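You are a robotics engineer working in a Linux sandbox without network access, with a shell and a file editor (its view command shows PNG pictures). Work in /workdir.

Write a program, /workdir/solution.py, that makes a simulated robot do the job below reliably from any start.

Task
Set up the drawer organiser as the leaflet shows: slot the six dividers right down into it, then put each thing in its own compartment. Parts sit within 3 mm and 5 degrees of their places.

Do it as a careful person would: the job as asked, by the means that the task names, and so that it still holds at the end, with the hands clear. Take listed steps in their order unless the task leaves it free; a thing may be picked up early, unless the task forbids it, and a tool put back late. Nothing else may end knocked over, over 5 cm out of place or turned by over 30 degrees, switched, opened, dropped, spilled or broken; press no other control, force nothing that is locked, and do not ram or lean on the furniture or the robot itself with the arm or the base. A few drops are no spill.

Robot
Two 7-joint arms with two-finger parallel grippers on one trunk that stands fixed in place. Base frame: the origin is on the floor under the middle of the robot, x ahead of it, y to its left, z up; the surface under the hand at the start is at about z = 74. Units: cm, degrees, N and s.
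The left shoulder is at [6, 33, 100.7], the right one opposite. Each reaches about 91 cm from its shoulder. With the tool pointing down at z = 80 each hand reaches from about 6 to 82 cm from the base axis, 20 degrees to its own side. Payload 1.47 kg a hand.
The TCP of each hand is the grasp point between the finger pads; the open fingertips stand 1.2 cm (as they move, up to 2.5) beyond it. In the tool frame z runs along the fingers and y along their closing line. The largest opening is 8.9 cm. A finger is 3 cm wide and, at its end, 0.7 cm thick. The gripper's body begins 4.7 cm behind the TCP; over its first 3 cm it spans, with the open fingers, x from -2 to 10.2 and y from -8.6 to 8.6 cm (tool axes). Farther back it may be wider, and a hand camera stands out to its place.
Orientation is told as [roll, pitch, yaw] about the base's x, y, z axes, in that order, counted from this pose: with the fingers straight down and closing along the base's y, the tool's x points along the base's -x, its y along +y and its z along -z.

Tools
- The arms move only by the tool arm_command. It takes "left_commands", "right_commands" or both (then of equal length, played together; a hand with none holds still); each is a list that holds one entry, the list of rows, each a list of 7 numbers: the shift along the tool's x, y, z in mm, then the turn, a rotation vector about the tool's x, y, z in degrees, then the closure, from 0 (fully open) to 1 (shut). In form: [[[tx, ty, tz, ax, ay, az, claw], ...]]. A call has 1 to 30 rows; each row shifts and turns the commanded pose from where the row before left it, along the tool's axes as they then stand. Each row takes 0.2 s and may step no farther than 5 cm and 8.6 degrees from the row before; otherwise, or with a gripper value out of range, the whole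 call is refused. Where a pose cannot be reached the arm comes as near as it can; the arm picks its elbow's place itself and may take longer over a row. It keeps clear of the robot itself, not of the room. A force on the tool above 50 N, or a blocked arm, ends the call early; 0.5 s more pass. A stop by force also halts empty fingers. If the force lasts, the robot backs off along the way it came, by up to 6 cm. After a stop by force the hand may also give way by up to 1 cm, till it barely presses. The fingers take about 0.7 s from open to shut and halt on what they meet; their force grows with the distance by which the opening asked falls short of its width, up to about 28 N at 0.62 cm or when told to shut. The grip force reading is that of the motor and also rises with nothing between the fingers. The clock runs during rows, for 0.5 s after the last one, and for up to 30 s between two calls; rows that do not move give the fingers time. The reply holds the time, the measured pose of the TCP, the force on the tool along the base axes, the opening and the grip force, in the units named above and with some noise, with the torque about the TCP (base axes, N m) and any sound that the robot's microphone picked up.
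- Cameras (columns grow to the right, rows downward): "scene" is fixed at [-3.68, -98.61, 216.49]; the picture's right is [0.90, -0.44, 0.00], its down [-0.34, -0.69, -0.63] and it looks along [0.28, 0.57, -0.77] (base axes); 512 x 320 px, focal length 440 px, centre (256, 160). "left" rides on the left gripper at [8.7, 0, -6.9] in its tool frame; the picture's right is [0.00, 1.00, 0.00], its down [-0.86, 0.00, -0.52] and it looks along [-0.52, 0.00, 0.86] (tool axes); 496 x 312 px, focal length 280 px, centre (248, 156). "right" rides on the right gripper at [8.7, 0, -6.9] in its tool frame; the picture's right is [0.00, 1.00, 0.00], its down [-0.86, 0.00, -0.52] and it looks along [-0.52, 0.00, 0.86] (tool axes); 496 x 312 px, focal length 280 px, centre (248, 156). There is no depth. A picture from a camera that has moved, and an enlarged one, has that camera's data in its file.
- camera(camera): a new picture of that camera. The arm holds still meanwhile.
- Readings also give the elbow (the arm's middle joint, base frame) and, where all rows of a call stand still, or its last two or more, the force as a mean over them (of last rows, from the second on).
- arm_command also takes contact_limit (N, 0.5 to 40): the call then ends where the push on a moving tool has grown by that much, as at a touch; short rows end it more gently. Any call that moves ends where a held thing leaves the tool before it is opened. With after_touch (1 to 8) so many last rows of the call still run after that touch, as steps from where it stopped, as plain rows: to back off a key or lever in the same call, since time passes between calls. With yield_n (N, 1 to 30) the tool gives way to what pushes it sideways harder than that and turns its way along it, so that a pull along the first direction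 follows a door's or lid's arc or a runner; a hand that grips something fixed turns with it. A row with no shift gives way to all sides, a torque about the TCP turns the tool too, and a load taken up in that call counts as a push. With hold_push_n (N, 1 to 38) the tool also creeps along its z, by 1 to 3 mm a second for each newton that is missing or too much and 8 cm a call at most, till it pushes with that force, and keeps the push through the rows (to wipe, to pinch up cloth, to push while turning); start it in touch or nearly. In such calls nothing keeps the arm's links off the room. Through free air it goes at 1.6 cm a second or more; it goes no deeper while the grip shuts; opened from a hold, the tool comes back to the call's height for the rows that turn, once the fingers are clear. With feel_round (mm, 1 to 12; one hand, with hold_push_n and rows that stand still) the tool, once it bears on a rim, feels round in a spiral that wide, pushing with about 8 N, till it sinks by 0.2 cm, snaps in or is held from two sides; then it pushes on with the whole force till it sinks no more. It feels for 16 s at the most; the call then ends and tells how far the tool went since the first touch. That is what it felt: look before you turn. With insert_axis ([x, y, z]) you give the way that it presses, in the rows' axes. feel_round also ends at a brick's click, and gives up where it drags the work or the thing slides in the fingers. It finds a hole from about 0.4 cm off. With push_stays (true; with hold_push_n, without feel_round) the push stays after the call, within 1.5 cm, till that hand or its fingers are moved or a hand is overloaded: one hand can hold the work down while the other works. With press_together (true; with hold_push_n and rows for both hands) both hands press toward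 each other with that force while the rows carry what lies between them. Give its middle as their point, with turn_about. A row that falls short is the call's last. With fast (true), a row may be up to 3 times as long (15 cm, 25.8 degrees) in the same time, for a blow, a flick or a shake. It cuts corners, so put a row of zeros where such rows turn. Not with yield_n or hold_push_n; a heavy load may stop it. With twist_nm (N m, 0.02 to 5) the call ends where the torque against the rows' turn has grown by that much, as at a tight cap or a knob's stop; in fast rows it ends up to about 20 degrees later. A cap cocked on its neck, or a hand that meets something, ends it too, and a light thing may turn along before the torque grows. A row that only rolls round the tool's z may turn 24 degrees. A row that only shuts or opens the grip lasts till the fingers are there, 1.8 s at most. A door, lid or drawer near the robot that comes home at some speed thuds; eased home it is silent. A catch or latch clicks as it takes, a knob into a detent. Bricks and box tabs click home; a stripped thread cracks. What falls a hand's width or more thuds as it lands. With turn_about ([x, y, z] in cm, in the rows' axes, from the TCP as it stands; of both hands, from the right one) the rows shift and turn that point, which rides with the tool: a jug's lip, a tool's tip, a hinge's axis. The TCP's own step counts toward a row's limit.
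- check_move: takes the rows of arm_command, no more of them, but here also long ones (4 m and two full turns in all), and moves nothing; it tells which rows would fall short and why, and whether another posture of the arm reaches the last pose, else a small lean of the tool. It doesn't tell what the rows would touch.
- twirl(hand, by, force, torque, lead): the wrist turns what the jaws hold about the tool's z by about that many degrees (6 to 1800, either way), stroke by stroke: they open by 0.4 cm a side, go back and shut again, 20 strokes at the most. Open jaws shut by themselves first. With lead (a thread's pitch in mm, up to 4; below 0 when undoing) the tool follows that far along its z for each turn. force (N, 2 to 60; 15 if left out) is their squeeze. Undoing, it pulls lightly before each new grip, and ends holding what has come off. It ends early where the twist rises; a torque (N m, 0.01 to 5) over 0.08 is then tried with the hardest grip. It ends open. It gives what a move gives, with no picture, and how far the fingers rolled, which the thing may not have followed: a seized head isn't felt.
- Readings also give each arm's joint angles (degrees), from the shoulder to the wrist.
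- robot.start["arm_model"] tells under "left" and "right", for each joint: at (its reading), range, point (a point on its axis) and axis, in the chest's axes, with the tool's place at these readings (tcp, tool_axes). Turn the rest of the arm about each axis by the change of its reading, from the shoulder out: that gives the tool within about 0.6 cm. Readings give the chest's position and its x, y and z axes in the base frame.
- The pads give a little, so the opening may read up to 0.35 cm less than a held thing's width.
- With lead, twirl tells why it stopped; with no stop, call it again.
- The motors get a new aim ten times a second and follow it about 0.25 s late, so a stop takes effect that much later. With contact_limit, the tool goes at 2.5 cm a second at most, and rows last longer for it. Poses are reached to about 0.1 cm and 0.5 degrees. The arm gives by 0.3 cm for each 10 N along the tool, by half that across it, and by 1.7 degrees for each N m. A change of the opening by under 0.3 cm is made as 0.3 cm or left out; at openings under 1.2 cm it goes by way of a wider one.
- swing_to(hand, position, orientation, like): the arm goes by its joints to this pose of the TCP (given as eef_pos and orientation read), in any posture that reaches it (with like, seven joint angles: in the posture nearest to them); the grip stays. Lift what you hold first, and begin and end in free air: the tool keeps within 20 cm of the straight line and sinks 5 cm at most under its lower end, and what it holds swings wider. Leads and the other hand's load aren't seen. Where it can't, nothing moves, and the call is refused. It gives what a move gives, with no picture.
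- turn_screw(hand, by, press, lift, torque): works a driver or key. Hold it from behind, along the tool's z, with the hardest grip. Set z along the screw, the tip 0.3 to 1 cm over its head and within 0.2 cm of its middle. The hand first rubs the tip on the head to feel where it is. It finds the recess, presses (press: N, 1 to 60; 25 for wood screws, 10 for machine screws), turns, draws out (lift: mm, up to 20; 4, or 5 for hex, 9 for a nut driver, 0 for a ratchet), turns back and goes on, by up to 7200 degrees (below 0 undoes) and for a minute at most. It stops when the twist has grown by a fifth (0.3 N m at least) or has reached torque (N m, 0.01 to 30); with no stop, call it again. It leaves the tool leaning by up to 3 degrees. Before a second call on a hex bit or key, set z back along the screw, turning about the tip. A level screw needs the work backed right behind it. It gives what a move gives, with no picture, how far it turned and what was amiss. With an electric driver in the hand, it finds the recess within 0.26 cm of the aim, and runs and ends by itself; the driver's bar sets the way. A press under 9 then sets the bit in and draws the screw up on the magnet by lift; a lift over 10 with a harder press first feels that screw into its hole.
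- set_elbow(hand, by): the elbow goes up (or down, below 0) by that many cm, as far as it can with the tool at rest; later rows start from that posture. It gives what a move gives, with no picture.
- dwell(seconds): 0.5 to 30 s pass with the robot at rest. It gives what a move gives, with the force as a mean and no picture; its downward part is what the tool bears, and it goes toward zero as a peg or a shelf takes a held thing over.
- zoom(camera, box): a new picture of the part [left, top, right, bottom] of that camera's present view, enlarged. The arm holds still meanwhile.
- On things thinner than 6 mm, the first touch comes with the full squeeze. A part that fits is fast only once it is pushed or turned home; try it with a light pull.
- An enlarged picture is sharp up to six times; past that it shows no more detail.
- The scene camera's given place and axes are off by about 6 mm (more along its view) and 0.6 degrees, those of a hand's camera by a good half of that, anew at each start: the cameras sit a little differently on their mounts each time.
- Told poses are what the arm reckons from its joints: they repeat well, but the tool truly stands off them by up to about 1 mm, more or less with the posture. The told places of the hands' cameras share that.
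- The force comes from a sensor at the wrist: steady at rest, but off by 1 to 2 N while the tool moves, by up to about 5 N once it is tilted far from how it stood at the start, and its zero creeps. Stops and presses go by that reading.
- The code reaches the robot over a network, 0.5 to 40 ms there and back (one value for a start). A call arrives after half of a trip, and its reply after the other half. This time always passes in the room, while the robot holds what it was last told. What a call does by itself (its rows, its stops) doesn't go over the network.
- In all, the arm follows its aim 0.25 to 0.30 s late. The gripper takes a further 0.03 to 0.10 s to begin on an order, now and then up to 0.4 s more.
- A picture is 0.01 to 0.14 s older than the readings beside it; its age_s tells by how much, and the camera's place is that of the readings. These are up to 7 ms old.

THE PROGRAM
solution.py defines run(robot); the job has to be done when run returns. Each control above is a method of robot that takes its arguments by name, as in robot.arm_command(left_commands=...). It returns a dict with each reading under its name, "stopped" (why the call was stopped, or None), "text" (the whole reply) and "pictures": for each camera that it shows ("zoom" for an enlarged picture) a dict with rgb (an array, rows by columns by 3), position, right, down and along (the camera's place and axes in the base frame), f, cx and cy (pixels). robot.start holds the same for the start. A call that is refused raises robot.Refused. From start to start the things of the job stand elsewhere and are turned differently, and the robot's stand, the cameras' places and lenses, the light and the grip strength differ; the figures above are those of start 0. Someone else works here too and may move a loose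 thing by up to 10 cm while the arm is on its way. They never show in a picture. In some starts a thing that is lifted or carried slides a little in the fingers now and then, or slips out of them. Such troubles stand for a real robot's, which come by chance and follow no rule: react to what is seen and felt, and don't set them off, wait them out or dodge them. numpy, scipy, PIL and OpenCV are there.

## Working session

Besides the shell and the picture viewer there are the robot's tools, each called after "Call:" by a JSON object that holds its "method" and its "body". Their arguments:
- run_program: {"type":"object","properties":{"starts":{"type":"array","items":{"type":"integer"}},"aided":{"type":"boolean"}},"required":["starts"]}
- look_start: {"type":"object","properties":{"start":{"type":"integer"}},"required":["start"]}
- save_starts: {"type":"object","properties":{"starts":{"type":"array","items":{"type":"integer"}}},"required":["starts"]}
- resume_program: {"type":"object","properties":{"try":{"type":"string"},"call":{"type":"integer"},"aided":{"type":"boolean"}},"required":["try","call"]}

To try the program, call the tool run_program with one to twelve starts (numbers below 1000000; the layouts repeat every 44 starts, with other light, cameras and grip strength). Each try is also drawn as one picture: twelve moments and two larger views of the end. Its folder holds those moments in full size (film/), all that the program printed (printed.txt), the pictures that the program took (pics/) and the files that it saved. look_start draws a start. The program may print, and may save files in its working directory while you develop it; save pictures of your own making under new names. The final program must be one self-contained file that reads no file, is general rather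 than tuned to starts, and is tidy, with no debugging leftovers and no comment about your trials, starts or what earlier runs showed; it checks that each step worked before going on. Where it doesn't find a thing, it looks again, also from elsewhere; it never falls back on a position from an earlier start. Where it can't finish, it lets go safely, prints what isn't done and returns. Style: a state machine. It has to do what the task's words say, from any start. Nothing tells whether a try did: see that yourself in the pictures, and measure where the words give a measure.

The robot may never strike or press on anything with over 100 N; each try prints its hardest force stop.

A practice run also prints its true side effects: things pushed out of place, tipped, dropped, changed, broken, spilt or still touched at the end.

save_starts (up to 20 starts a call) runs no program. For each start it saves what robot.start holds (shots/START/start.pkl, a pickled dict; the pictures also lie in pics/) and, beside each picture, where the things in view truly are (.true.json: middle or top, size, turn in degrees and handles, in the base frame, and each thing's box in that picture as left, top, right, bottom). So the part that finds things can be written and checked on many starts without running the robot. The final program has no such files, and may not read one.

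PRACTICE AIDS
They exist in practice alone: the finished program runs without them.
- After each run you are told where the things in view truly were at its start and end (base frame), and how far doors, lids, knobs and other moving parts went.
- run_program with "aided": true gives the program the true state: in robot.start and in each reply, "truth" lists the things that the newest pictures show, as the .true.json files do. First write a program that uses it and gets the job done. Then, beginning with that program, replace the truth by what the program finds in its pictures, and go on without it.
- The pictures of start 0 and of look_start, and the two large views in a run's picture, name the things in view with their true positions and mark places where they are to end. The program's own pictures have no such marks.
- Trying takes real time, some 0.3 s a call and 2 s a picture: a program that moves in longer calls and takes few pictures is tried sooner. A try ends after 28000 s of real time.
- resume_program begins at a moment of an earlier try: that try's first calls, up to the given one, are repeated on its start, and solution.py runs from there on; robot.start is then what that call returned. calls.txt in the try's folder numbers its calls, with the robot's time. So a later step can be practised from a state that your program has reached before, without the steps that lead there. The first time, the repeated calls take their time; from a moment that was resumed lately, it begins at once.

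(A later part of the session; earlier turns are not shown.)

```bash
cd /workdir && cat src/d_vision.py src/e_calib.py
```

```text
# ---------------------------------------------------------------- seeing

CAMERA_TILT = 31.14
CAMERA_MOUNT = pose((8.676, 0, -6.928), pitch=-CAMERA_TILT) @ pose(yaw=90)
STEP = 0.5


class View:
    """A hand camera's picture with the tool's pose and the error of the camera's mount."""

    def __init__(self, picture, tcp, opening, mount_error):
        self.rgb = np.asarray(picture['rgb'], np.float32)[..., :3] / 255
        self.lab = cv2.cvtColor(self.rgb, cv2.COLOR_RGB2Lab)
        self.size = np.array(self.rgb.shape[1::-1])
        self.focal, self.centre = picture['f'], np.array([picture['cx'], picture['cy']]) - 0.5
        axes = Rotation.from_matrix(np.column_stack([picture['right'], picture['down'], picture['along']]))
        self.tool = pose(tcp)
        self.tool[:3, :3] = axes.as_matrix() @ CAMERA_MOUNT[:3, :3].T
        self.opening = opening
        self.covers = [(FINGER, self.tool @ frame) for frame in finger_frames(opening)]
        self.likenesses = {}
        self.mount(mount_error)

    def mount(self, error):
        self.camera = self.tool @ twist(error) @ CAMERA_MOUNT
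        self.eye = self.camera[:3, 3]

    def shift(self, correction):
        self.camera = correction @ self.camera
        self.eye = self.camera[:3, 3]

    def project(self, points):
        local = (points - self.eye) @ self.camera[:3, :3]
        return local[..., :2] / np.maximum(local[..., 2:], 0.5) * self.focal + self.centre

    def inside(self, pixels, margin=2):
        return ((pixels >= margin) & (pixels <= self.size - 1 - margin)).all(-1)

    def hidden(self, points, bodies, margin):
        out = np.zeros(len(points), bool)
        for solids, frame in bodies:
            back = inv(frame)
            local, eye = put(back, points), put(back, self.eye)
            for solid in solids:
                out |= solid.hides(local, eye, margin)
        return out

    def sample(self, image, pixels):
        flat = pixels.reshape(len(pixels), -1, 2).astype(np.float32)
        out = cv2.remap(image, flat, None, cv2.INTER_LINEAR, borderMode=cv2.BORDER_REPLICATE)
        return out.reshape(pixels.shape[:-1] + image.shape[2:])

    def likeness(self, tint):
        """How well each pixel has the tint, from 0 to 1."""
        if tint not in self.likenesses:
            logs, bright = np.log(cv2.GaussianBlur(self.rgb, (0, 0), 0.6) + 0.047), self.rgb.max(2)
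            off = np.hypot(logs[..., 0] - logs[..., 1] - tint.red, logs[..., 2] - logs[..., 1] - tint.blue)
            spread = 0.12 + 0.12 * np.hypot(tint.red, tint.blue + 0.15)
            lit = np.clip(2.5 * bright / max(tint.darkest, 1e-3) - 1.5, 0, 1) * np.clip(3 - 2 * bright / tint.brightest, 0, 1)
            self.likenesses[tint] = (np.exp(-0.5 * (off / spread) ** 2) * lit).astype(np.float32)
        return self.likenesses[tint]

    def free_pixels(self):
        """1 where nothing of the hands is in the way."""
        free = np.zeros(self.size[::-1], np.float32)
        free[3:-3, 3:-3] = 1
        for solids, frame in self.covers:
            for solid in solids:
                hull = cv2.convexHull(self.project(put(frame, solid.points)).clip(-3000, 3000).astype(np.int32))
                cv2.fillConvexPoly(free, hull, 0)
        return cv2.erode(free, np.ones((7, 7)))


def outline(view, solids, frame, others):
    """Points of a shape (in its own frame) that show as edges, with their outward normals in the picture."""
    eye = put(inv(frame), view.eye)
    found, normals = [np.zeros((0, 3))], [np.zeros((0, 2))]
    for solid in solids:
        sight = eye - solid.points[0]
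        if solid.normal is not None and sight @ solid.normal < 0.25 * norm(sight):
            continue
        world = put(frame, solid.points)
        depth = (world - view.eye) @ view.camera[:3, 2]
        if depth.min() < 1:
            continue
        pixels = view.project(world)
        first = cv2.convexHull(pixels.astype(np.float32), returnPoints=False).ravel()
        second = np.roll(first, -1)
        along = pixels[second] - pixels[first]
        length = np.maximum(np.linalg.norm(along, axis=1), 1e-6)
        ends = np.cumsum(length)
        marks = np.arange(1.0, ends[-1], np.clip(ends[-1] / 130, 3.0, 6.0))
        if len(first) <= 6:
            marks = np.concatenate([marks, *[(ends - share * length)[length > 2.5] for share in (0.35, 0.5, 0.65)]])
        edge = np.searchsorted(ends, marks)
        share = 1 - (ends[edge] - marks) / length[edge]
        a, b = first[edge], second[edge]
        share = (share / depth[b] / (share / depth[b] + (1 - share) / depth[a]))[:, None]
        points = solid.points[a] * (1 - share) + solid.points[b] * share
        keep = ~view.hidden(put(frame, points), [([other for other in solids if other is not solid], frame)], -0.06)
        found.append(points[keep])
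        normals.append((along[edge, ::-1] * [1, -1] / length[edge, None])[keep] * (-1 if solid.hole else 1))
    points, normals = np.vstack(found), np.vstack(normals)
    world = put(frame, points)
    keep = view.inside(view.project(world)) & ~view.hidden(world, others, 0.12)
    return points[keep], normals[keep]


def edge_strength(view, pixels, normals, tint, reach):
    """How sharply the colour changes at offsets along each normal, and how well the tint ends there."""
    offsets = np.arange(-reach - 2, reach + 2 + STEP / 2, STEP)
    line = pixels[:, None] + normals[:, None] * offsets[:, None]
    beside = (normals[:, ::-1] * [1, -1])[:, None, None] * np.array([-1.2, 0, 1.2])[:, None]
    colours = view.sample(view.lab, line[:, :, None] + beside).mean(2)
    slope = gaussian_filter1d(colours, 0.8 / STEP, axis=1, order=1) / STEP
    alike, trim = view.sample(view.likeness(tint), line), int(2 / STEP)
    ends = 0.3 + 0.7 * alike[:, :-2 * trim] * (1 - 0.7 * alike[:, 2 * trim:])
    return np.linalg.norm(slope, axis=2)[:, trim:-trim], ends


def nearest_edges(view, pixels, normals, tint, reach):
    """The offset of the best edge near each point, and a weight from 0 (none) to 1 (clear)."""
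    strength, ends = edge_strength(view, pixels, normals, tint, reach)
    offsets = np.linspace(-reach, reach, strength.shape[1])[1:-1]
    before, here, after = strength[:, :-2], strength[:, 1:-1], strength[:, 2:]
    weight = np.where((here >= before) & (here > after), here ** 2 / (here ** 2 + 1.5 ** 2), 0)
    best = (weight * np.sqrt(here) * ends[:, 1:-1] * np.exp(-2 * (offsets / reach) ** 2)).argmax(1)
    before, here, after, weight = (a[np.arange(len(best)), best] for a in (before, here, after, weight))
    fine = 0.5 * (before - after) / np.minimum(before - 2 * here + after, -1e-6)
    return offsets[best] + STEP * np.clip(fine, -0.5, 0.5), weight


@dataclass
class Fit:
    """A pose, with the share of the outline that lies on edges, counted for the way in which it is held least."""
    frame: np.ndarray
    support: float = 0.0
    points: int = 0

    def good(self, support=0.4):
        return self.points >= 30 and self.support >= support


def best_cell(strengths, ends, slopes, spans, reach):
    """Try a grid of changes of pose and give the one that lays the outline on the most edges."""
    swing = np.percentile(np.abs(slopes), 85, axis=0) * spans
    ways = np.argsort(-swing)[:3]
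    pitch = max(1.0, (np.prod(2 * swing[ways] + 1) / 25000) ** (1 / 3))
    counts = 2 * np.round(swing[ways] / pitch).astype(int) + 1
    grid = np.array(list(itertools.product(*[np.linspace(-1, 1, n) * (n > 1) for n in counts])))
    score = gaussian_filter1d(ends * strengths / (strengths + 4), 0.5 * pitch / STEP, axis=1)
    score -= 0.5 * gaussian_filter1d(score, 4 * pitch / STEP, axis=1)
    total = np.zeros(len(grid))
    moves = (grid * spans[ways]).astype(np.float32)
    for row, slope in zip(score, slopes[:, ways].astype(np.float32)):
        total += row.take(((moves @ slope + reach) / STEP + 0.5).astype(int), mode='clip')
    change = np.zeros(6)
    change[ways] = moves[(total * (1 - 0.04 * (grid ** 2).sum(1))).argmax()]
    return change


def fit(views, kind, frame, spans, others=(), pivot=None):
    """Lay a shape's outline on the pictures' edges.

    The spans tell how far it may shift and turn along each axis of the pivot (its own frame if none).
    """
    spans = np.asarray(spans, float)
    free = np.flatnonzero(spans)
    pivot = frame if pivot is None else pivot
    local = inv(pivot) @ frame
    change, result = np.zeros(6), Fit(frame)
    for reach in (None, 3.0, 2.5, 2.0, 2.0):
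        frame = pivot @ twist(change) @ local
        seen = []
        for view in views:
            points, normals = outline(view, kind.solids, frame, [*others, *view.covers])
            if len(points):
                pixels = view.project(put(frame, points))
                slopes = np.zeros((len(points), 6))
                for way in free:
                    nudged = pivot @ twist(change + 0.01 * np.eye(6)[way]) @ local
                    slopes[:, way] = ((view.project(put(nudged, points)) - pixels) * normals).sum(1) / 0.01
                seen.append((view, pixels, normals, slopes))
        if sum(len(item[1]) for item in seen) < 12:
            return Fit(frame)
        slopes = np.vstack([item[3] for item in seen])
        if reach is None:
            reach = float(np.ceil(min(np.percentile(np.abs(slopes) @ spans, 90), 90))) + 2
            edges = np.hstack([edge_strength(*item[:3], kind.tint, reach) for item in seen])
            change = best_cell(*edges, slopes, spans, reach)
            continue
        offsets, clear = np.hstack([nearest_edges(*item[:3], kind.tint, reach) for item in seen])
        slopes, step, pull = slopes[:, free], np.zeros(len(free)), 1 / spans[free] ** 2
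        for _ in range(5):
            weights = clear / (1 + ((offsets - slopes @ step) / (0.3 * reach)) ** 2) ** 2
            normal = slopes.T @ (slopes * weights[:, None]) + np.diag(pull)
            step = np.linalg.solve(normal, slopes.T @ (weights * offsets) - pull * change[free])
        change[free] += step
        met = clear * np.exp(-((offsets - slopes @ step) / 1.3) ** 4)
        support = (met @ slopes ** 2 / ((slopes ** 2).sum(0) + 1e-9)).min()
        result = Fit(pivot @ twist(change) @ local, float(support), len(offsets))
    return result



CELL = 0.2


def top_maps(views, tint, plane):
    """The tint's likeness and the edges' direction (as a doubled angle) on a level plane, as a mean of the views."""
    total, count = np.zeros((3, *plane.shape[:2]), np.float32), np.zeros(plane.shape[:2], np.float32)
    for view in views:
        pixels = view.project(plane)
        sight = view.eye - plane
        seen = view.sample(view.free_pixels(), pixels) * (sight[..., 2] > 0.8 * np.hypot(sight[..., 0], sight[..., 1]))
        if seen.any():
            lab = view.sample(view.lab, pixels)
            dx, dy = cv2.Sobel(lab, -1, 0, 1) / 8, cv2.Sobel(lab, -1, 1, 0) / 8
            xx, yy, xy = (dx * dx).sum(2), (dy * dy).sum(2), (dx * dy).sum(2)
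            scale = 1 / (xx + yy + 2.0 ** 2)
            total += seen * np.array([view.sample(view.likeness(tint), pixels), (xx - yy) * scale, 2 * xy * scale])
            count += seen
    return total / (count + 0.3)


def templates(mark, yaw):
    """What top_maps shows of an outline: its colour against the surroundings, and its edges.

    For a thin strip, edges that run on past its ends count against it.
    """
    half_size = mark.points.max(0)
    longer = mark.points * [1 + 3 * (half_size[1] < 0.5) / half_size[0], 1, 1]
    half = np.ceil(np.abs(put(pose(yaw=yaw), longer)).max(0)[:2] / CELL).astype(int) + 6
    drawn = []
    for points in (mark.points, longer):
        fill = np.zeros(4 * (2 * half + 1), np.float32)
        corners = put(pose(yaw=yaw), points)[:, :2] / CELL + half
        cv2.fillConvexPoly(fill, np.round((corners + 0.5)[:, ::-1] * 4 - 0.5).astype(np.int32), 1)
        fill = cv2.resize(fill, None, fx=0.25, fy=0.25, interpolation=cv2.INTER_AREA)
        dx, dy = cv2.Sobel(fill, -1, 0, 1), cv2.Sobel(fill, -1, 1, 0)
        drawn.append(np.array([fill, dx * dx - dy * dy, 2 * dx * dy, dx * dx + dy * dy]))
    own, beyond = drawn[0], drawn[1] - drawn[0]
    around = cv2.dilate(own[0], np.ones((9, 9))) - own[0]
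    return own[0] / own[0].sum() - 0.5 * around / around.sum(), *(own[1:3] - 1.5 * beyond[1:3]) / own[3].sum()


def search(views, kind, area, level, yaws, others=(), count=12):
    """The likeliest fits of a part that stands on a level within an area, away from the other bodies."""
    xs, ys = np.arange(*area[:2], CELL), np.arange(*area[2:], CELL)
    plane = np.dstack(np.broadcast_arrays(xs[:, None], ys, level + kind.mark.points[0, 2]))
    maps = top_maps(views, kind.tint, plane)
    for solids, frame in others:
        shadow = np.vstack([put(frame, solid.points) for solid in solids])[:, :2]
        taken = np.zeros(plane.shape[:2], np.uint8)
        cv2.fillConvexPoly(taken, cv2.convexHull(np.round((shadow - plane[0, 0, :2]) / CELL)[:, ::-1].astype(np.int32)), 1)
        maps[:, cv2.dilate(taken, np.ones((3, 3))) > 0] = 0
    scores = []
    for yaw in yaws:
        colour, *edges = [cv2.filter2D(a, -1, b, borderType=cv2.BORDER_CONSTANT) for a, b in zip(maps, templates(kind.mark, yaw))]
        scores.append(np.maximum(colour, 0) ** 0.7 * np.maximum(sum(edges), 0))
    score, turn, found = np.max(scores, axis=0), np.argmax(scores, axis=0), []
    for _ in range(count):
        cell = np.unravel_index(score.argmax(), score.shape)
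        if found and score[cell] * 0.8 < max(rough * result.support for rough, result in found):
            break
        spin = 0 if kind.period == 0 else min(8, 40 / kind.size[0])
        guess = pose((*plane[cell][:2], level), yaws[turn[cell]])
        found.append((float(score[cell]), fit(views, kind, guess, (0.5, 0.5, 0, 0, 0, spin), others)))
        score[np.hypot(xs[:, None] - xs[cell[0]], ys - ys[cell[1]]) < 3] = 0
    return sorted(found, key=lambda item: -item[0] * item[1].support)


DARK = Tint(0.08, -0.2, 0.0, 0.2)


def finger_shift(view):
    """How far the fingers seem to stand off their place, along the tool's axes, before the mount is known."""
    bare = copy.copy(view)
    bare.covers = []
    pads = Kind('pads', (0, 0, 0), DARK, [solid.moved(frame) for frame in finger_frames(view.opening) for solid in FINGER[:2]])
    return (inv(view.tool) @ fit([bare], pads, view.tool, (0.9, 0.9, 0.9, 0, 0, 0)).frame)[:3, 3]


def calibrate(views, box):
    """The error of a camera's mount and the organiser's pose, from the fingers and the organiser's outline.

    The unknowns: the mount (6), the organiser (4), how far blur moves each kind of edge (2), and
    for each view how far the tool stands off its told place (3).
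    """
    spread = np.r_[[0.4] * 3, [0.5] * 3, 3, 3, 0.3, 5, 0.4, 0.4, [0.04] * 3 * len(views)]
    x = np.zeros(len(spread))

    def bodies(x, k):
        views[k].mount(x[:6])
        return [(ORGANISER.solids, pose(x[12 + 3 * k:15 + 3 * k]) @ box @ pose(x[6:9], yaw=x[9])), *views[k].covers]

    def residuals(x):
        frames, out = [bodies(x, k) for k in range(len(views))], []
        for k, body, points, normals, pixels, weights in matches:
            gap = ((pixels - views[k].project(put(frames[k][body][1], points))) * normals).sum(1) - x[10 + (body > 0)]
            out.append(weights * np.sign(gap) * np.sqrt(np.log1p((gap / soft) ** 2)))
        return np.concatenate([*out, x / spread])

    x[:3] = -np.median([finger_shift(view) for view in views], axis=0)
    bodies_seen = [fit([view], ORGANISER, bodies(x, k)[0][1], (1.5, 1.5, 0, 0, 0, 3)).frame for k, view in enumerate(views)]
    for reach in (4.0, 4.0, 3.0, 2.0, 2.0):
        matches, soft = [], 0.25 * reach if bodies_seen is None else 3.0
        for k, view in enumerate(views):
            for body, (solids, frame) in enumerate(bodies(x, k)):
                frame = frame if body or bodies_seen is None else bodies_seen[k]
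                points, normals = outline(view, solids, frame, [] if body else view.covers)
                keep = (points[:, 2] > -1.5) & (np.abs(points[:, 1]) < 0.75) if body else points[:, 2] > 2
                if keep.any():
                    pixels = view.project(put(frame, points[keep]))
                    offsets, clear = nearest_edges(view, pixels, normals[keep], DARK if body else WOOD, reach)
                    weights = np.sqrt(clear) * (0.4 if body else 0.8)
                    matches.append((k, body, points[keep], normals[keep], pixels + normals[keep] * offsets[:, None], weights))
        x, bodies_seen = least_squares(residuals, x, x_scale=spread, max_nfev=6).x, None
    gaps = residuals(x)[:-len(x)]
    weights = np.concatenate([match[5] for match in matches])
    support = float(np.mean((weights > 0.3) & (np.abs(gaps) < 1.2 * weights)))
    note('calibrated', x[:6], x[10:12], 'jitter', x[12:].std(), 'support', support)  #dbg
    return x[:6], Fit(box @ pose(x[6:9], yaw=x[9]), support, len(gaps))
```

```bash
cd /workdir && cat src/f_arm.py src/g_plan.py
```

```text
# ---------------------------------------------------------------- the arms

SAFE, HIGH = TABLE + 12.0, TABLE + 21.0
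REACH = 63.3


class Trouble(Exception):
    """A step did not go as planned."""


def tool_pose(q):
    """The pose of tool coordinates: x, y, z, yaw (not wrapped), pitch and roll."""
    return pose(q[:3], *q[3:]) @ FINGERS_DOWN


def coordinates(tool, near_yaw):
    roll, pitch, yaw = Rotation.from_matrix((tool @ FINGERS_DOWN)[:3, :3]).as_euler('xyz', degrees=True)
    return np.r_[tool[:3, 3], near_yaw + wrap(yaw - near_yaw), pitch, roll]


def raised(q, by):
    return q + [0, 0, by, 0, 0, 0]


def at_least(q, z):
    return raised(q, max(0.0, z - q[2]))


class Link:
    """The robot's controls, with the newest readings."""

    def __init__(self, robot):
        self.robot, self.readings = robot, dict(robot.start)

    def call(self, control, **arguments):
        try:
            reply = getattr(self.robot, control)(**arguments)
        except self.robot.Refused as refusal:
            raise Trouble(f'{control} was refused: {refusal}')
        self.readings.update(reply)
        return reply


class Arm:
    """One arm with its gripper and camera. Its bias is what it reckons too much against the other."""

    def __init__(self, link, name):
        self.link, self.name, self.side = link, name, 1 if name == 'left' else -1
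        self.shoulder = np.add(link.readings['chest position'], link.readings['arm_model'][name]['point'][0])
        self.bias, self.mount_error, self.claw = np.zeros(3), np.zeros(6), 0.0
        self.rest = np.array([32, 46 * self.side, 104, 90 * self.side, 0, 0], float)

    def read(self, what):
        return np.array(self.link.readings[f'{self.name}_{what}'], float)

    def tool(self):
        return pose(self.read('eef_pos') - self.bias, *self.read('orientation')[::-1]) @ FINGERS_DOWN

    def where(self):
        return coordinates(self.tool(), self.middle_yaw(self.read('eef_pos')) + self.side * self.read('joint angles')[6])

    def is_at(self, q, shift=0.5, turn=2.0):
        error = q - self.where()
        return norm(error[:3]) <= shift and norm(error[3:]) <= turn

    def opening(self):
        return float(self.read('width'))

    def holds(self):
        """Whether something keeps the fingers from the opening that was asked."""
        return self.opening() > (1 - self.claw) * OPEN + 0.2

    def middle_yaw(self, point):
        """The tool's yaw at a point with the last joint in the middle of its range."""
        return np.degrees(np.arctan2(point[1] - self.shoulder[1], point[0] - self.shoulder[0])) + 180 * self.side

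    def yaws(self, point, yaw, period=360):
        """All yaws that the wrist allows at a point and that differ from the given one by whole periods."""
        middle = self.middle_yaw(point) - 10 * self.side
        first = middle - 150 + (yaw - middle + 150) % period
        return np.arange(first, middle + 150, period)

    def reaches(self, q):
        """Whether the wrist, which circles the tool's axis, comes within the arm's length of the shoulder."""
        along_tool = put(inv(tool_pose(q)), self.shoulder) + [0, 0, 24.7]
        return np.hypot(along_tool[2], norm(along_tool[:2]) - 7.6) < REACH

    def within_reach(self, q):
        """The pose, drawn back toward the shoulder as far as need be."""
        q = q.copy()
        for _ in range(60):
            if not self.reaches(q):
                q[:3] += (self.shoulder - q[:3]) / norm(self.shoulder - q[:3])
        return q

    def move(self, *stops, step=3.5, limit=None):
        """Go straight from stop to stop, easing in and out. Gives the reason if the move ended early."""
        path = [self.where()]
        for stop in stops:
            start, way = path[-1], stop - path[-1]
            span = max(norm(way[:3]) / step, norm(way[3:]) / min(7.5, 5 * step))
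            if span > 1e-3:
                count = int(np.ceil(span)) + 2 * (span > 1)
                shares = np.cumsum([min(k + 1, count - k, 3) for k in range(count)])
                path += [start + way * share / shares[-1] for share in shares]
        path += [path[-1]] * 2
        steps = [inv(tool_pose(a)) @ tool_pose(b) for a, b in zip(path, path[1:])]
        rows = [[*(10 * s[:3, 3]), *Rotation.from_matrix(s[:3, :3]).as_rotvec(degrees=True), self.claw] for s in steps]
        options = {} if limit is None else {'contact_limit': limit}
        for first in range(0, len(rows), 30):
            chunk = np.round(rows[first:first + 30], 5).tolist()
            stopped = self.link.call('arm_command', **{f'{self.name}_commands': [chunk]}, **options)['stopped']
            if stopped:
                note(self.name, 'STOPPED', stopped, self.where(), 'F', self.read('contact_force'), 'M', self.read('moment'), 'w', self.opening())  #dbg
                return stopped
        return None

    def go(self, *stops, **options):
        stopped = self.move(*stops, **options)
        if stopped:
            raise Trouble(f'the {self.name} hand was stopped: {stopped}')

    def rise(self, by, step=0.5):
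        self.go(raised(self.where(), by), step=step)

    def travel(self, target, height=SAFE, step=3.5):
        """Go up to a safe height, across and on to the target."""
        self.go(at_least(self.where(), height), at_least(target, height), target, step=step)
        note(self.name, 'at', self.where(), 'err', self.where() - target, self.read('joint angles').astype(int), 'elbow', self.read('elbow').astype(int))  #dbg
        if not self.is_at(target):
            self.go(target, step=step)
        if not self.is_at(target):
            raise Trouble(f'the {self.name} hand did not get to its place')

    def settle(self, target, shift=0.06, turn=0.5, tries=4):
        """Nudge the hand till its readings are the target's: the joints stick on small steps."""
        for _ in range(tries):
            error = target - self.where()
            if norm(error[:2]) <= shift and abs(error[2]) <= 0.1 and abs(error[3]) <= turn and norm(error[4:]) <= 2 * turn:
                break
            self.go(target)
        note('   settled', _, target - self.where())  #dbg

    def press(self, push, idle, steps, step):
        """Go down in small steps till the force is so much above the idle one. Tells whether it got there."""
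        for _ in range(steps):
            self.move(raised(self.where(), -step), step=step, limit=8)
            note('   press', self.where(), 'F', self.read('contact_force') - idle)  #dbg
            if (self.read('contact_force') - idle)[2] > push:
                return True
        return False

    def grip(self, opening):
        self.claw = float(np.clip(1 - opening / OPEN, 0, 1))
        self.link.call('arm_command', **{f'{self.name}_commands': [[[0, 0, 0, 0, 0, 0, self.claw]] * 3]})

    def open(self):
        if self.claw > 0:
            self.grip(OPEN)

    def let_go(self, opening):
        self.grip(opening)
        self.go(raised(self.where(), 2.0), at_least(raised(self.where(), 2.0), SAFE), step=2.0)

    def swing(self, q):
        """Go by the joints, to the posture with the elbow over the line of the arm. Where there is none, stay."""
        middle = self.middle_yaw(q)
        with suppress(Trouble):
            self.link.call('swing_to', hand=self.name, position=(q[:3] + self.bias).tolist(), orientation=[q[5], q[4], wrap(q[3])],
                           like=[180 - self.side * middle, 0, 0, 110, 0, 70, self.side * (q[3] - middle)])
        note(self.name, 'swung', self.where() - q, self.read('joint angles').astype(int))  #dbg

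    def fly(self, target):
        """Take the empty hand to a pose. On long straight moves the elbow would wander aside, so those are swings."""
        aside = abs(self.read('joint angles')[2])
        if aside > 45 or norm((target - self.where())[:2]) > 20:
            if self.where()[2] < HIGH - 1:
                self.go(at_least(self.where(), SAFE), self.within_reach(at_least(self.where(), HIGH)))
            if aside > 70:
                self.swing(self.where())
            self.swing(self.within_reach(at_least(target, HIGH)))
        if not self.is_at(target, 0.2, 1):
            self.travel(target)

    def park(self):
        if not self.is_at(self.rest, 2, 5):
            self.fly(self.rest)

    def look(self, around=None):
        """A picture; with points, an enlarged one that just holds them."""
        if around is None:
            picture = self.link.call('camera', camera=self.name)['pictures'][self.name]
        else:
            whole = self.link.robot.start['pictures'][self.name]
            size = np.array(whole['rgb'].shape[1::-1])
            local = put(inv(self.tool() @ twist(self.mount_error) @ CAMERA_MOUNT), around)
            pixels = (local[:, :2] / local[:, 2:] * whole['f'] + size / 2).clip(0, size)
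            half = size / 2 * np.clip((np.ptp(pixels, axis=0) / size).max() * 1.1, 1 / 3, 1)
            middle = ((pixels.min(0) + pixels.max(0)) / 2).clip(half, size - half)
            box = np.r_[middle - half, middle + half].tolist()
            picture = self.link.call('zoom', camera=self.name, box=box)['pictures']['zoom']
        return View(picture, self.read('eef_pos') - self.bias, self.opening(), self.mount_error)

    def stand(self, eye, yaw, slant):
        """Bring the camera to a point, or as near as the arm gets, looking along a heading and slanted from plumb."""
        q = np.r_[eye, yaw, CAMERA_TILT - slant, 0]
        q[:3] -= tool_pose(q)[:3, :3] @ CAMERA_MOUNT[:3, 3]
        q = self.within_reach(q)
        if not self.is_at(q, 1, 3):
            self.fly(q)

    def look_from(self, eye, yaw, slant, around=None):
        self.stand(eye, yaw, slant)
        return self.look(around)


# ---------------------------------------------------------------- planning a grip

def lattice(xs, ys, zs, pitch):
    """Points on the underside and the flanks of a box in the tool's frame."""
    axes = [np.linspace(a, b, int(abs(b - a) / step) + 2) for (a, b), step in zip((xs, ys, zs), (pitch, pitch, 2 * pitch))]
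    points = np.array(list(itertools.product(*axes)))
    return points[np.isin(points[:, 0], xs) | np.isin(points[:, 1], ys) | (points[:, 2] == zs[0])]


FINGER_POINTS = np.vstack([lattice((-1.5, 1.5), (0, 0.7), (0, -3.7), 0.38), lattice((-0.75, 0.75), (0.7, 1.25), (-0.85, -3.7), 0.38),
                           lattice((-1.2, 1.2), (0, 1.8), (-3.7, -6), 0.7)])
BODY_POINTS = np.vstack([lattice((-2, 2), (-8.6, 8.6), (-4.7, -5), 1.5), lattice((2, 11.5), (-2.5, 2.5), (-4.7, -8), 1.5)])
BODY = [block(4.4, 15, -14, -4.2), block(9.5, 5, -12, -4.7).moved(pose((6.5, 0, 0))), turned((10, -40), (10, -10))]


def hand_bodies(tool, opening):
    return [(BODY, tool), *[(FINGER, tool @ frame) for frame in finger_frames(opening)]]


def clearance(q, openings, bodies, most=1.0):
    """The least distance between the hand, at any of the openings, and the bodies."""
    hand = [put(frame, FINGER_POINTS) for opening in openings for frame in finger_frames(opening)]
    points = put(tool_pose(q), np.vstack([BODY_POINTS, *hand]))
    points = points[points[:, 2] < TABLE + 9]
    for solids, frame in bodies:
        local = put(inv(frame), points)
        for solid in solids:
            near = local[((local > solid.points.min(0) - most) & (local < solid.points.max(0) + most)).all(1)]
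            if solid.normal is None and len(near):
                most = min(most, solid.distance(near).min())
    return most


def grasp(kind, frame, yaw, pitch, width, depth):
    """The tool coordinates of a grip on a part's top. The short divider is taken beside its middle notch."""
    q = np.r_[put(frame, (1.9 * (kind is SHORT), 0, kind.size[2] - depth)), yaw, pitch, 0]
    q[:3] -= tool_pose(q)[:3, 2] * tip_of(width)
    return q


def grasps(arm, kind, frame, turn, pitch, width, depth):
    """All such grips, with the tool so turned against the part, that the arm can reach and rise from."""
    yaws = arm.yaws(frame[:3, 3], turn + yaw_of(frame), 180 if kind in DIVIDERS else kind.period or 15)
    grips = [grasp(kind, frame, yaw, pitch, width, depth) for yaw in yaws]
    return [q for q in grips if arm.reaches(q) and arm.reaches(at_least(q, SAFE + 3))]


def squared(kind, held):
    """A part's pose in the tool once the pads have centred it and turned its sides to lie flat on them."""
    held = held.copy()
    held[1, 3] = 0
    if kind.period and kind is not STAMP:
        across = held[1, :2]
        held = held @ pose(yaw=wrap(np.degrees(np.arctan2(across[1], across[0])), 90))
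    return held


def bring(kind, held, goal, q):
    """The tool coordinates that stand a part upright on its goal, from its pose with the tool at q."""
    level = twist(np.r_[0, 0, 0, np.degrees(np.cross(held[:3, 2], UP))])
    turn = wrap(yaw_of(goal) - yaw_of(level @ held), kind.period) if kind.period else 0
    middle = (0, 0, kind.size[2] / 2)
    return coordinates(pose(put(goal, middle), turn) @ level @ pose(-put(held, middle)) @ tool_pose(q), q[3])


def release_height(q, width, bodies):
    """How far above q the fingers have the room to let go."""
    height = 0.1
    while height < 2.8:
        room = clearance(raised(q, height), (width, width + 0.6), bodies, 0.25)
        if room >= 0.2:
            return height
        height += max(0.1, 0.2 - room)
    return np.inf


@dataclass
class Plan:
    cost: float
    arm: Arm
    goal: np.ndarray       # in the organiser
    width: float
    depth: float
    opening: float
    pick: np.ndarray
    place: np.ndarray


def plan_grip(arms, kind, frame, box, goal, bodies, pitches, depth):
    """The best hand and grip to take a part from where it stands to a goal in the organiser, or None."""
    plans = []
    for pitch, arm, (turn, width) in itertools.product(pitches, arms, kind.grips.items()):
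        if plans and abs(pitch) * 0.05 > min(plan.cost for plan in plans):
            break
        picks, places = (grasps(arm, kind, stand, turn, pitch, width, depth) for stand in (frame, box @ goal))
        if not picks or not places:
            continue
        wide = min(width + 1.8, OPEN)
        room = [max((clearance(q, (width, wide), bodies), wide), (0.6 * clearance(q, (width, wide - 1), bodies), wide - 1)) for q in picks]
        falls = [release_height(q, width, bodies) for q in places]
        for (pick, (free, opening)), (place, fall) in itertools.product(zip(picks, room), zip(places, falls)):
            same_end = kind.period < 360 or abs(wrap(place[3] - yaw_of(box @ goal) - pick[3] + yaw_of(frame))) < 90
            if free > 0.06 and fall < np.inf and same_end:
                strain = sum(abs(q[3] - arm.middle_yaw(q)) for q in (pick, place)) + abs(place[3] - pick[3])
                cost = fall + 0.05 * abs(pitch) + 2 * (1 - free) ** 2 + 0.25 * (width - min(kind.grips.values())) + 0.001 * strain
                plans.append(Plan(cost, arm, goal, width, depth, opening, pick, place))
    return min(plans, key=lambda plan: plan.cost, default=None)
```

```bash
cd /workdir && cat src/h_job.py
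```

```text
# ---------------------------------------------------------------- the job

ATTEMPTS, TROUBLES = 10, 25
BAYS = (pose((10.5, -6.15, FLOOR), 90), pose((9.0, -6.25, FLOOR)))
PITCHES = (0, 6, -6, 12, -12, 18, -18, 24, -24)
CARRY = 7.6

# Where the left camera stands, from the middle of the organiser's rim, with its heading and slant.
CALIBRATION_VIEWS = [((2, 0, 24), 180, 11), ((0, 9, 20), 270, 28), ((0, -9, 20), 90, 28), ((0, 0, 32), 90, 5), ((-7, 0, 22), 25, 25)]
RACK_VIEWS = [((4, 27, 30), 90, 6), ((10, 29, 34), 180, 9)]
LEFT_VIEWS = [((21, 6, 28), 180, 8), ((14, 10, 28), 90, 10)]
# The same for the right camera.
RIGHT_VIEWS = [((21, -10, 28), -180, 8), ((10, -31, 29), -180, 12), ((5, -26, 29), -90, 12), ((-4, -31, 29), -40, 15)]
ORGANISER_VIEWS = [((2, -6, 24), -180, 8), ((2, 6, 24), -180, 8), ((0, -4, 26), -270, 10)]


class State(Enum):
    SURVEY = auto()
    CHOOSE = auto()
    FIND = auto()
    DECIDE = auto()
    PICK = auto()
    SLOT = auto()
    PLACE = auto()
    CHECK = auto()
    NUDGE = auto()
    RECOVER = auto()
    INSPECT = auto()
    FINISH = auto()
    DONE = auto()


@dataclass(eq=False)
class Part:
    kind: Kind
    goal: np.ndarray            # in the organiser
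    frame: np.ndarray = None    # where it was last seen, if that is known
    placed: bool = False
    attempts: int = 0


def spin_of(kind, sweep):
    """The turn that moves a part's ends by so much."""
    return min(10.0, np.degrees(2 * sweep / kind.size[0])) if kind.period else 0.0


class Job:
    def __init__(self, robot):
        link = Link(robot)
        self.left, self.right = self.arms = Arm(link, 'left'), Arm(link, 'right')
        self.parts = [Part(kind, pose((u, v, FLOOR), turn)) for kind, u, v, turn in LEAFLET]
        self.box = None         # the organiser's pose
        self.part = self.plan = self.arm = None
        self.held = None        # the part's pose in the tool
        self.surveyed = self.inspected = False

    def run(self):
        state, troubles = State.SURVEY, 0
        while state is not State.DONE:
            try:
                note('==', state.name, self.part and self.part.kind.name, self.left.link.readings['t'])  #dbg
                state = getattr(self, state.name.lower())()
            except Trouble as trouble:
                print(f'{state.name.capitalize()}: {trouble}')
                note('TROUBLE', trouble)  #dbg
                troubles += 1 if self.surveyed else 10
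                if state is State.FINISH:
                    state = State.DONE
                elif troubles > TROUBLES:
                    state = State.FINISH
                else:
                    state = State.RECOVER if self.surveyed else State.SURVEY
        missing = [part.kind.name for part in self.parts if not part.placed]
        print('Not done: ' + ', '.join(missing) if missing else 'All parts are in their places.')

    # ------------------------------------------------------------ what is where

    def bodies(self, *but):
        parts = [(part.kind.solids, part.frame) for part in self.parts if part.frame is not None and part not in but]
        return [(WALLS, self.box), *parts]

    def rim(self):
        return put(self.box, (0, 0, ORGANISER.size[2]))

    def other(self, arm):
        return self.right if arm is self.left else self.left

    def inside(self, frame):
        return bool((np.abs(put(inv(self.box), frame[:3, 3])[:2]) < (15, 10)).all())

    def at_goal(self, part, frame, shift=0.22, turn=3.0):
        off = inv(self.box @ part.goal) @ frame
        return norm(off[:2, 3]) < shift and (part.kind.period == 0 or abs(wrap(yaw_of(off), part.kind.period)) < turn)

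    def tour(self, arm, stands, middle):
        self.other(arm).park()
        arm.open()
        return [arm.look_from(middle + eye, yaw, slant) for eye, yaw, slant in stands]

    def move_box(self, box):
        """Take a new pose of the organiser; what is in it goes along."""
        for part in self.parts:
            if part.frame is not None and self.inside(part.frame):
                part.frame = box @ inv(self.box) @ part.frame
        self.box = box

    def track_box(self, views, kind, others, reach=0.6):
        """Follow the organiser, which may slide, by its rim or by the grid of its dividers."""
        found = fit(views, kind, self.box, (reach, reach, 0, 0, 0, 2.5 * reach), others)
        note('   track', inv(self.box) @ found.frame, found.support, found.points)  #dbg
        if not found.good():
            raise Trouble('the organiser is not where it was')
        self.move_box(found.frame)

    def track_grid(self, views, *more):
        things = [(solids, frame) for solids, frame in self.bodies() if not any(solids is kind.solids for kind in DIVIDERS)]
        self.track_box(views, GRID, [*things, *more])

    def search_box(self):
        for eye in ((52, 8, 120), (44, 0, 125), (58, 18, 120)):
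            views = self.tour(self.left, [(eye, 180, 5)], np.zeros(3))
            score, found = search(views, ORGANISER, (20, 85, -40, 50), TABLE, np.arange(-120, -59, 2))[0]
            note('box', score, found)  #dbg
            if score > 0.3 and found.good(0.3):
                return found.frame
        raise Trouble('the organiser is not to be seen')

    def search_parts(self, views, parts, area, mask):
        """Look for each of the parts in the views; the plainest ones first, so that they rule out their places."""
        for part in parts:
            part.before = part.frame  #dbg
            part.frame = None
        for part in sorted(parts, key=lambda part: SEARCH_ORDER.index(part.kind)):
            kind = part.kind
            level, yaws = (RACK, np.arange(-10, 11)) if kind in DIVIDERS else (TRAY, np.arange(0, kind.period or 1, 10))
            score, found = search(views, kind, area, TABLE + level, yaws, mask + self.bodies()[1:])[0]
            note('search', kind.name, score, found, truth(kind, found.frame), '' if part.before is None else ('moved', norm((found.frame - part.before)[:2, 3])))  #dbg
            if score > 0.2 and found.good(0.1 if kind is LONG else 0.35):
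                part.frame = found.frame

    def look_along(self, part):
        """From the side a divider shows its ends and notches. The short one's middle notch lies toward its notched end."""
        kind = part.kind
        view = self.left.look_from(put(part.frame, (0, 0, 19)) + (0, 14, 0), 270, 38, put(part.frame, block(kind.size[0] + 5, 1, 0, 3).points))
        found = fit([view], kind, part.frame, (2.5 if kind is LONG else 0.4, 0.3, 0, 0, 0, 1), self.bodies(part))
        note('along', found, truth(kind, found.frame))  #dbg
        if not found.good(0.35):
            raise Trouble(f'the {kind.name} is not where it was')
        part.frame = found.frame
        if kind is SHORT:
            side = np.sign(put(inv(found.frame), view.eye)[1]) * SHEET / 2
            spots = put(found.frame, [(x, side, 0.8) for x in (-0.475, 0.475, -1.6, 1.6)])
            colours = view.sample(cv2.blur(view.lab, (3, 3)), view.project(spots))
            notched, plain = np.linalg.norm(colours[:2] - colours[2:].mean(0), axis=1)
            note('notch', notched, plain)  #dbg
            part.frame = found.frame @ pose(yaw=0 if notched > plain else 180)

    def look_down_on(self, arm, part):
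        """Measure where a thing stands in the organiser, from straight above it."""
        kind, middle = part.kind, put(part.frame, (0, 0, 3))
        yaw = arm.where()[3] if norm((arm.where()[:3] - middle)[:2]) < 5 else arm.middle_yaw(middle)
        arm.open()
        view = arm.look_from(middle + 19 * UP - 3 * heading(yaw), yaw, 9)
        self.track_grid([view])
        tries = [fit([view], kind, part.frame, (reach, reach, 0, 0, 0, spin_of(kind, 0.6 * reach)), self.bodies(part)) for reach in (0.3, 0.9)]
        found = max(tries, key=lambda found: found.support)
        note('checked', kind.name, arm.name, 'BAY' * (not self.at_goal(part, part.frame, 1, 45)), inv(part.frame) @ found.frame, 'off', inv(self.box @ part.goal) @ found.frame, [t.support for t in tries], found.points, truth(kind, found.frame))  #dbg
        if not found.good():
            raise Trouble(f'the {kind.name} is not in its compartment')
        part.frame = found.frame
        part.placed = self.at_goal(part, found.frame)

    # ------------------------------------------------------------ the states

    def survey(self):
        """Find the organiser, and with it learn how each camera sits on its hand."""
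        for arm in self.arms:
            arm.move(at_least(arm.where(), HIGH), arm.rest)
        self.box = self.search_box()
        boxes = []
        for arm in self.arms[::-1]:
            stands = [((x, y * arm.side, z), yaw * arm.side, slant) for (x, y, z), yaw, slant in CALIBRATION_VIEWS]
            arm.mount_error, found = calibrate(self.tour(arm, stands, self.rim()), self.box)
            note(arm.name, found)  #dbg
            if not found.good(0.7):
                raise Trouble('the organiser does not show clearly')
            self.box = found.frame
            boxes.append(found.frame)
        middle = (boxes[0][:3, 3] + boxes[1][:3, 3]) / 2
        self.box = pose((*middle[:2], TABLE), (yaw_of(boxes[0]) + yaw_of(boxes[1])) / 2)
        for arm, box in zip(self.arms[::-1], boxes):
            arm.bias = box[:3, 3] - self.box[:3, 3]
        self.surveyed = True
        return State.CHOOSE

    def choose(self):
        """Take the leaflet's next part. Without all the dividers there are no compartments to fill."""
        for part in self.parts:
            if not part.placed and part.attempts < ATTEMPTS:
                part.attempts += 1
                self.part, self.inspected = part, False
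                return State.FIND
            if not part.placed and part.kind in DIVIDERS:
                return State.FINISH
        return State.FINISH if self.inspected else State.INSPECT

    def find(self):
        part, (x, y, _) = self.part, self.rim()
        if part.frame is None:
            loose = [other for other in self.parts if not other.placed and (other.kind in DIVIDERS) == (part.kind in DIVIDERS)]
            if part.kind in DIVIDERS:
                self.search_parts(self.tour(self.left, RACK_VIEWS, self.rim()), loose, (x - 22, x + 32, y + 13, y + 50), [(ORGANISER.solids, self.box)])
            else:
                views = self.tour(self.left, LEFT_VIEWS, self.rim()) + self.tour(self.right, RIGHT_VIEWS, self.rim())
                self.search_parts(views, loose, (x - 22, x + 32, y - 56, y + 28), [(ORGANISER.solids, self.box)])
                if part.frame is None:
                    views += self.tour(self.right, ORGANISER_VIEWS, self.rim())
                    self.search_parts(views, [part], (x - 22, x + 32, y - 56, y + 28), [])
        if part.frame is None:
            part.attempts += 5  #dbg
            raise Trouble(f'the {part.kind.name} is not to be seen')
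        if part.kind in (LONG, SHORT) and not self.inside(part.frame):
            self.look_along(part)
        return State.DECIDE

    def plan_thing(self, frame, goal, pitches):
        """A full grip if there is room for it, else one on the very top."""
        kind, bodies = self.part.kind, self.bodies(self.part)
        return (plan_grip(self.arms, kind, frame, self.box, goal, bodies, pitches, kind.depth) or
                plan_grip(self.arms, kind, frame, self.box, goal, bodies, pitches, 0.7))

    def plan_relay(self):
        """What no hand can take all the way changes hands in the double compartment."""
        legs = [(self.plan_thing(self.part.frame, bay, PITCHES), self.plan_thing(self.box @ bay, self.part.goal, PITCHES)) for bay in BAYS]
        legs = [(first.cost + second.cost - second.depth, first) for first, second in legs if first and second]
        return min(legs, key=lambda leg: leg[0])[1] if legs else None

    def decide(self):
        """Choose a hand and a grip."""
        part = self.part
        if part.kind in DIVIDERS:
            self.plan = plan_grip([self.left], part.kind, part.frame, self.box, part.goal, [], PITCHES, part.kind.depth)
        elif self.at_goal(part, part.frame, 1.2, 25):
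            return State.NUDGE
        else:
            self.plan = (self.plan_thing(part.frame, part.goal, PITCHES[:5]) or (part.kind is not PUNCH and self.plan_relay()) or
                         self.plan_thing(part.frame, part.goal, PITCHES[5:]))
        if self.plan is None:
            part.attempts += 5  #dbg
            raise Trouble(f'there is no way to grip the {part.kind.name}')
        self.arm = self.plan.arm
        note('plan', self.plan.arm.name, 'BAY' * (self.plan.goal is not part.goal), self.plan.cost, self.plan.width, self.plan.depth, self.plan.opening, self.plan.pick, self.plan.place)  #dbg
        return State.PICK

    def pick(self):
        part, plan, arm = self.part, self.plan, self.arm
        kind = part.kind
        if kind in DIVIDERS:
            self.take_watch(kind)
        else:
            self.other(arm).park()
        arm.grip(plan.opening)
        arm.fly(at_least(plan.pick, SAFE))
        found = fit([arm.look()], kind, part.frame, (0.3 if kind in DIVIDERS else 1.0, 1.0, 0, 0, 0, spin_of(kind, 0.5)), self.bodies(part))
        note('above', found, (found.frame - part.frame)[:3, 3], truth(kind, found.frame))  #dbg
        if not found.good(0.3 if kind in DIVIDERS else 0.4):
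            raise Trouble(f'the {kind.name} is not where it was')
        shift, turn = norm((found.frame - part.frame)[:3, 3]), wrap(yaw_of(found.frame) - yaw_of(part.frame))
        part.frame = found.frame
        if shift > 0.4 or abs(turn) > 5:
            return State.CHOOSE
        plan.pick = grasp(kind, part.frame, plan.pick[3] + turn * (kind.period > 0), plan.pick[4], plan.width, plan.depth)
        arm.go(at_least(plan.pick, SAFE), raised(plan.pick, plan.depth + 2.5))
        self.close_on(plan.pick, plan.width)
        self.held = squared(kind, inv(arm.tool()) @ part.frame)
        arm.rise(1.5)
        return State.SLOT if kind in DIVIDERS else State.PLACE

    def close_on(self, grip, width):
        arm, kind = self.arm, self.part.kind
        arm.go(grip, step=0.5, limit=6)
        arm.settle(grip)
        arm.grip(width - 1.0)
        note('gripped', arm.opening(), width, arm.read('grasp_force'), arm.read('contact_force'))  #dbg
        if not width - (0.2 if kind in DIVIDERS else 0.55) < arm.opening() < width + 0.3:
            raise Trouble(f'the fingers did not close on the {kind.name}')

    def carry(self):
        """Take what the hand holds over everything else, to above its place."""
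        place = self.plan.place
        self.part.frame = None
        self.arm.travel(raised(place, CARRY), place[2] + CARRY, step=2.5)

    def take_watch(self, kind):
        """The right camera watches the left hand from the side."""
        yaw = 62 if kind is LONG else 80
        self.right.stand(self.rim() - 31 * heading(yaw) + 21 * UP, yaw - 360, 55)

    def side_view(self, *more):
        """A picture from the right camera, brought into line with the left by the organiser's rim."""
        view = self.right.look(put(self.box, block(31, 21, 0, 8).points))
        view.covers += hand_bodies(self.left.tool(), self.left.opening())
        box = fit([view], ORGANISER, self.box, (0.8, 0.8, 0, 0, 0, 2), more)
        note('   side box', inv(self.box) @ box.frame, box.support)  #dbg
        if not box.good():
            raise Trouble('the organiser is not where it was')
        view.shift(self.box @ inv(box.frame))
        return view

    def watch(self):
        """See where the organiser stands and how the divider lies in the fingers."""
        arm, kind = self.left, self.part.kind
        frame = arm.tool() @ self.held
        own = arm.look()
        self.track_box([own], ORGANISER, [(kind.solids, frame)])
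        side = self.side_view((kind.solids, frame))
        tries = [fit([side], kind, frame, spans, pivot=arm.tool()) for spans in ((0.5, 0, 0.5, 0, 2, 0), (1.5, 0, 1.2, 0, 8, 0))]
        found = max(tries, key=lambda found: found.support)
        both = fit([side, own], kind, found.frame, (0.2, 0, 0.2, 0, 0.5, 0), pivot=arm.tool())
        note('watch', self.held, '->', inv(arm.tool()) @ found.frame, [t.support for t in tries], found.points, 'both', inv(arm.tool()) @ both.frame, both.support, truth(kind, both.frame))  #dbg
        if not found.good(0.3):
            raise Trouble(f'the {kind.name} is not to be seen in the fingers')
        self.held = inv(arm.tool()) @ both.frame

    def feed(self, seat):
        """Lower the divider step by step. Gives None once it is down, else the moment about the grip that held it up."""
        arm = self.left
        arm.go(raised(seat, 3.7), step=0.5)
        arm.settle(raised(seat, 3.7), 0.03, 0.2, 5)
        force, moment = arm.read('contact_force'), arm.read('moment')
        for height in (2.7, 2.2, 1.6, 1.0, 0.35):
            arm.move(raised(arm.where(), seat[2] + height - arm.where()[2]), step=0.3, limit=8)
            push, tip = (arm.read('contact_force') - force)[2], (arm.read('moment') - moment) @ arm.tool()[:3, 1]
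            note('   down', height, arm.where() - seat, 'F', arm.read('contact_force') - force, 'M', arm.read('moment') - moment, 'tip', tip)  #dbg
            if push > 4 or (push > 1.5 and abs(tip) > 0.22):
                return tip
        arm.press(2.5, force, 5, 0.2)
        return None

    def slot(self):
        """Put a divider into its slots. An end that catches on the rim is moved inward, then to either side."""
        part, arm = self.part, self.left
        self.carry()
        arm.go(raised(self.plan.place, 4.4))
        inward = 0.0
        for across in (0, 0, 0, 0.13, -0.13, 0, 0.2, -0.2):
            self.watch()
            seat = bring(part.kind, arm.tool() @ self.held, self.box @ part.goal, arm.where())
            seat[:3] += pose(yaw=seat[3] + 180)[:3, :3] @ (inward, across, 0)
            tip = self.feed(seat)
            if tip is None:
                break
            note('BLOCKED', tip, inward, across)  #dbg
            inward = float(np.clip(inward - 0.1 * np.sign(tip), -0.2, 0.2)) if across == 0 else 0.0
            arm.rise(seat[2] + 4.4 - arm.where()[2])
        else:
            raise Trouble(f'the {part.kind.name} does not go into its slots')
        self.held, part.frame = None, self.box @ part.goal
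        arm.let_go(1.6)
        return State.CHECK

    def release_pose(self, view):
        """Where to open the fingers, allowing for how far the thing has slid down in them."""
        kind, frame = self.part.kind, view.tool @ self.held
        bodies = self.bodies(self.part)
        found = fit([view], kind, frame, (0.15, 0.1, 1.0, 0, 3, 0), bodies, pose(put(view.tool, (0, 0, 1.5)), yaw_of(view.tool)))
        slide = max(0.0, (frame - found.frame)[2, 3] - 0.1)
        place = raised(bring(kind, frame, self.box @ self.plan.goal, self.arm.where()), slide)
        height = release_height(place, self.plan.width, bodies)
        note('   slide', slide, found.support, truth(kind, frame), 'release', height)  #dbg
        if not found.good(0.2):
            raise Trouble(f'the {kind.name} is not to be seen in the fingers')
        if height == np.inf:
            raise Trouble(f'there is no room to set the {kind.name} down')
        return raised(place, height)

    def place(self):
        part, plan, arm = self.part, self.plan, self.arm
        self.carry()
        view = arm.look()
        self.track_grid([view], (part.kind.solids, view.tool @ self.held))
        target = self.release_pose(view)
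        above = at_least(target, plan.place[2] + 4.6)
        arm.go(raised(target, arm.where()[2] - target[2]), above, step=1.5, limit=6)
        arm.settle(above)
        arm.go(raised(target, 0.4), step=0.4, limit=5)
        target = self.release_pose(arm.look())
        if not arm.move(target, step=0.2, limit=4):
            arm.settle(target)
        self.held, part.frame = None, self.box @ plan.goal
        arm.let_go(plan.width + 0.6)
        return State.CHECK

    def check(self):
        """See that a divider is right down, or that a thing stands in the middle of its compartment."""
        part, kind = self.part, self.part.kind
        if kind not in DIVIDERS:
            self.look_down_on(self.arm, part)
            return State.CHOOSE
        view = self.side_view()
        tries = [fit([view], kind, part.frame, spans, self.bodies(part)) for spans in ((0, 0, 0.3, 0, 1, 0), (0.3, 0, 2.0, 0, 8, 0))]
        found = tries[0] if tries[0].good(0.6) else max(tries, key=lambda found: found.support)
        ends = put(inv(part.frame) @ found.frame, [(side * kind.size[0] / 2, 0, 0) for side in (-1, 1)])
        note('seated', inv(part.frame) @ found.frame, ends[:, 2], [t.support for t in tries], found.points, truth(kind, part.frame))  #dbg
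        if not found.good():
            raise Trouble(f'the {kind.name} is not in its slots')
        part.placed = ends[:, 2].max() < 0.25
        if not part.placed:
            part.frame = found.frame
        return State.CHOOSE

    def nudge(self):
        """Slide a thing to its place: in a grip if it stands out above the rim, else with the fingertips on its top."""
        part, kind, bodies = self.part, self.part.kind, self.bodies(self.part)
        depth = min(kind.depth, FLOOR + kind.size[2] - ORGANISER.size[2] - 0.25)
        gripped = depth > 0.5
        depth, grips, play = (depth, kind.grips, 0.9) if gripped else (0.0, {90: 3.5 if kind is TAPE else 2.5}, 0.0)
        options = [(clearance(q, (width, width + play), [body for body in bodies if gripped or body[0] is not WALLS], 0.4) -
                    0.02 * abs(pitch) - 0.001 * abs(q[3] - arm.middle_yaw(q)), arm, width, q)
                   for pitch, arm, (turn, width) in itertools.product(PITCHES[:5], self.arms, grips.items())
                   for q in grasps(arm, kind, part.frame, turn, pitch, width, depth)]
        if not options:
            raise Trouble(f'the {kind.name} is out of reach')
        _, arm, width, touch = max(options, key=lambda option: option[0])
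        self.arm = arm
        self.other(arm).park()
        arm.grip(width + play)
        arm.fly(at_least(touch, SAFE))
        arm.go(raised(touch, depth + 0.4), step=0.8, limit=6)
        arm.settle(raised(touch, depth + 0.4))
        if gripped:
            self.close_on(touch, width)
        else:
            arm.press(2.5, arm.read('contact_force'), 8, 0.13)
        end = raised(bring(kind, part.frame, self.box @ part.goal, np.r_[touch[:2], arm.where()[2:]]), 0.15 * gripped)
        note('nudge', gripped, arm.where() - touch, 'F', arm.read('contact_force'), 'by', end - arm.where())  #dbg
        arm.move(end, step=0.2, limit=8)
        arm.settle(end, 0.05, 0.7, 3)
        note('nudged', arm.where() - end, 'F', arm.read('contact_force'))  #dbg
        part.frame = self.box @ part.goal
        arm.let_go(width + 0.7 * play)
        return State.CHECK

    def empty_hands(self):
        """Take back to its stand what a hand holds, lower it till it touches, and lift the hands clear."""
        held, self.held = self.held, None
        if held is not None and self.arm.holds() and norm((self.arm.where() - self.plan.pick)[:2]) > 1:
            self.arm.travel(raised(self.plan.pick, CARRY), self.plan.pick[2] + CARRY, step=2.5)
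            self.arm.settle(raised(self.plan.pick, CARRY))
        for arm in self.arms:
            if arm.holds():
                arm.move(raised(arm.where(), min(0.0, self.plan.pick[2] - arm.where()[2])), step=0.5, limit=4)
            if arm.holds() or arm.where()[2] < SAFE - 0.5:
                arm.let_go(min(arm.opening() + 0.8, OPEN))

    def recover(self):
        """Empty the hands, then look again for the organiser and for all that is loose."""
        self.empty_hands()
        if not self.part.placed:
            self.part.frame = None
        try:
            self.track_box(self.tour(self.left, CALIBRATION_VIEWS[:1], self.rim()), ORGANISER, [], 2.0)
        except Trouble:
            self.move_box(self.search_box())
            self.track_box(self.tour(self.left, CALIBRATION_VIEWS[:1], self.rim()), ORGANISER, [], 2.0)
        note('   box', self.box, truth(ORGANISER, self.box))  #dbg
        return State.CHOOSE

    def inspect(self):
        """Look it all over once more, and look closely at whatever seems to have moved."""
        self.inspected = True
        views = self.tour(self.right, ORGANISER_VIEWS, self.rim())
        self.track_grid(views)
        for part in self.parts:
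            if part.placed and part.kind not in DIVIDERS:
                found = fit(views, part.kind, part.frame, (0.4, 0.4, 0, 0, 0, spin_of(part.kind, 0.2)), self.bodies(part))
                note('final', part.kind.name, inv(self.box @ part.goal) @ found.frame, found.support, truth(part.kind, self.box @ part.goal))  #dbg
                if not found.good() or not self.at_goal(part, found.frame, 0.25, 4):
                    self.part, part.placed = part, False
                    self.arm = min(self.arms, key=lambda arm: norm(arm.shoulder - part.frame[:3, 3]))
                    self.other(self.arm).park()
                    self.look_down_on(self.arm, part)
        return State.CHOOSE

    def finish(self):
        with suppress(Trouble):
            self.empty_hands()
        self.empty_hands()
        for arm in self.arms:
            arm.park()
        return State.DONE


def run(robot):
    Job(robot).run()
```

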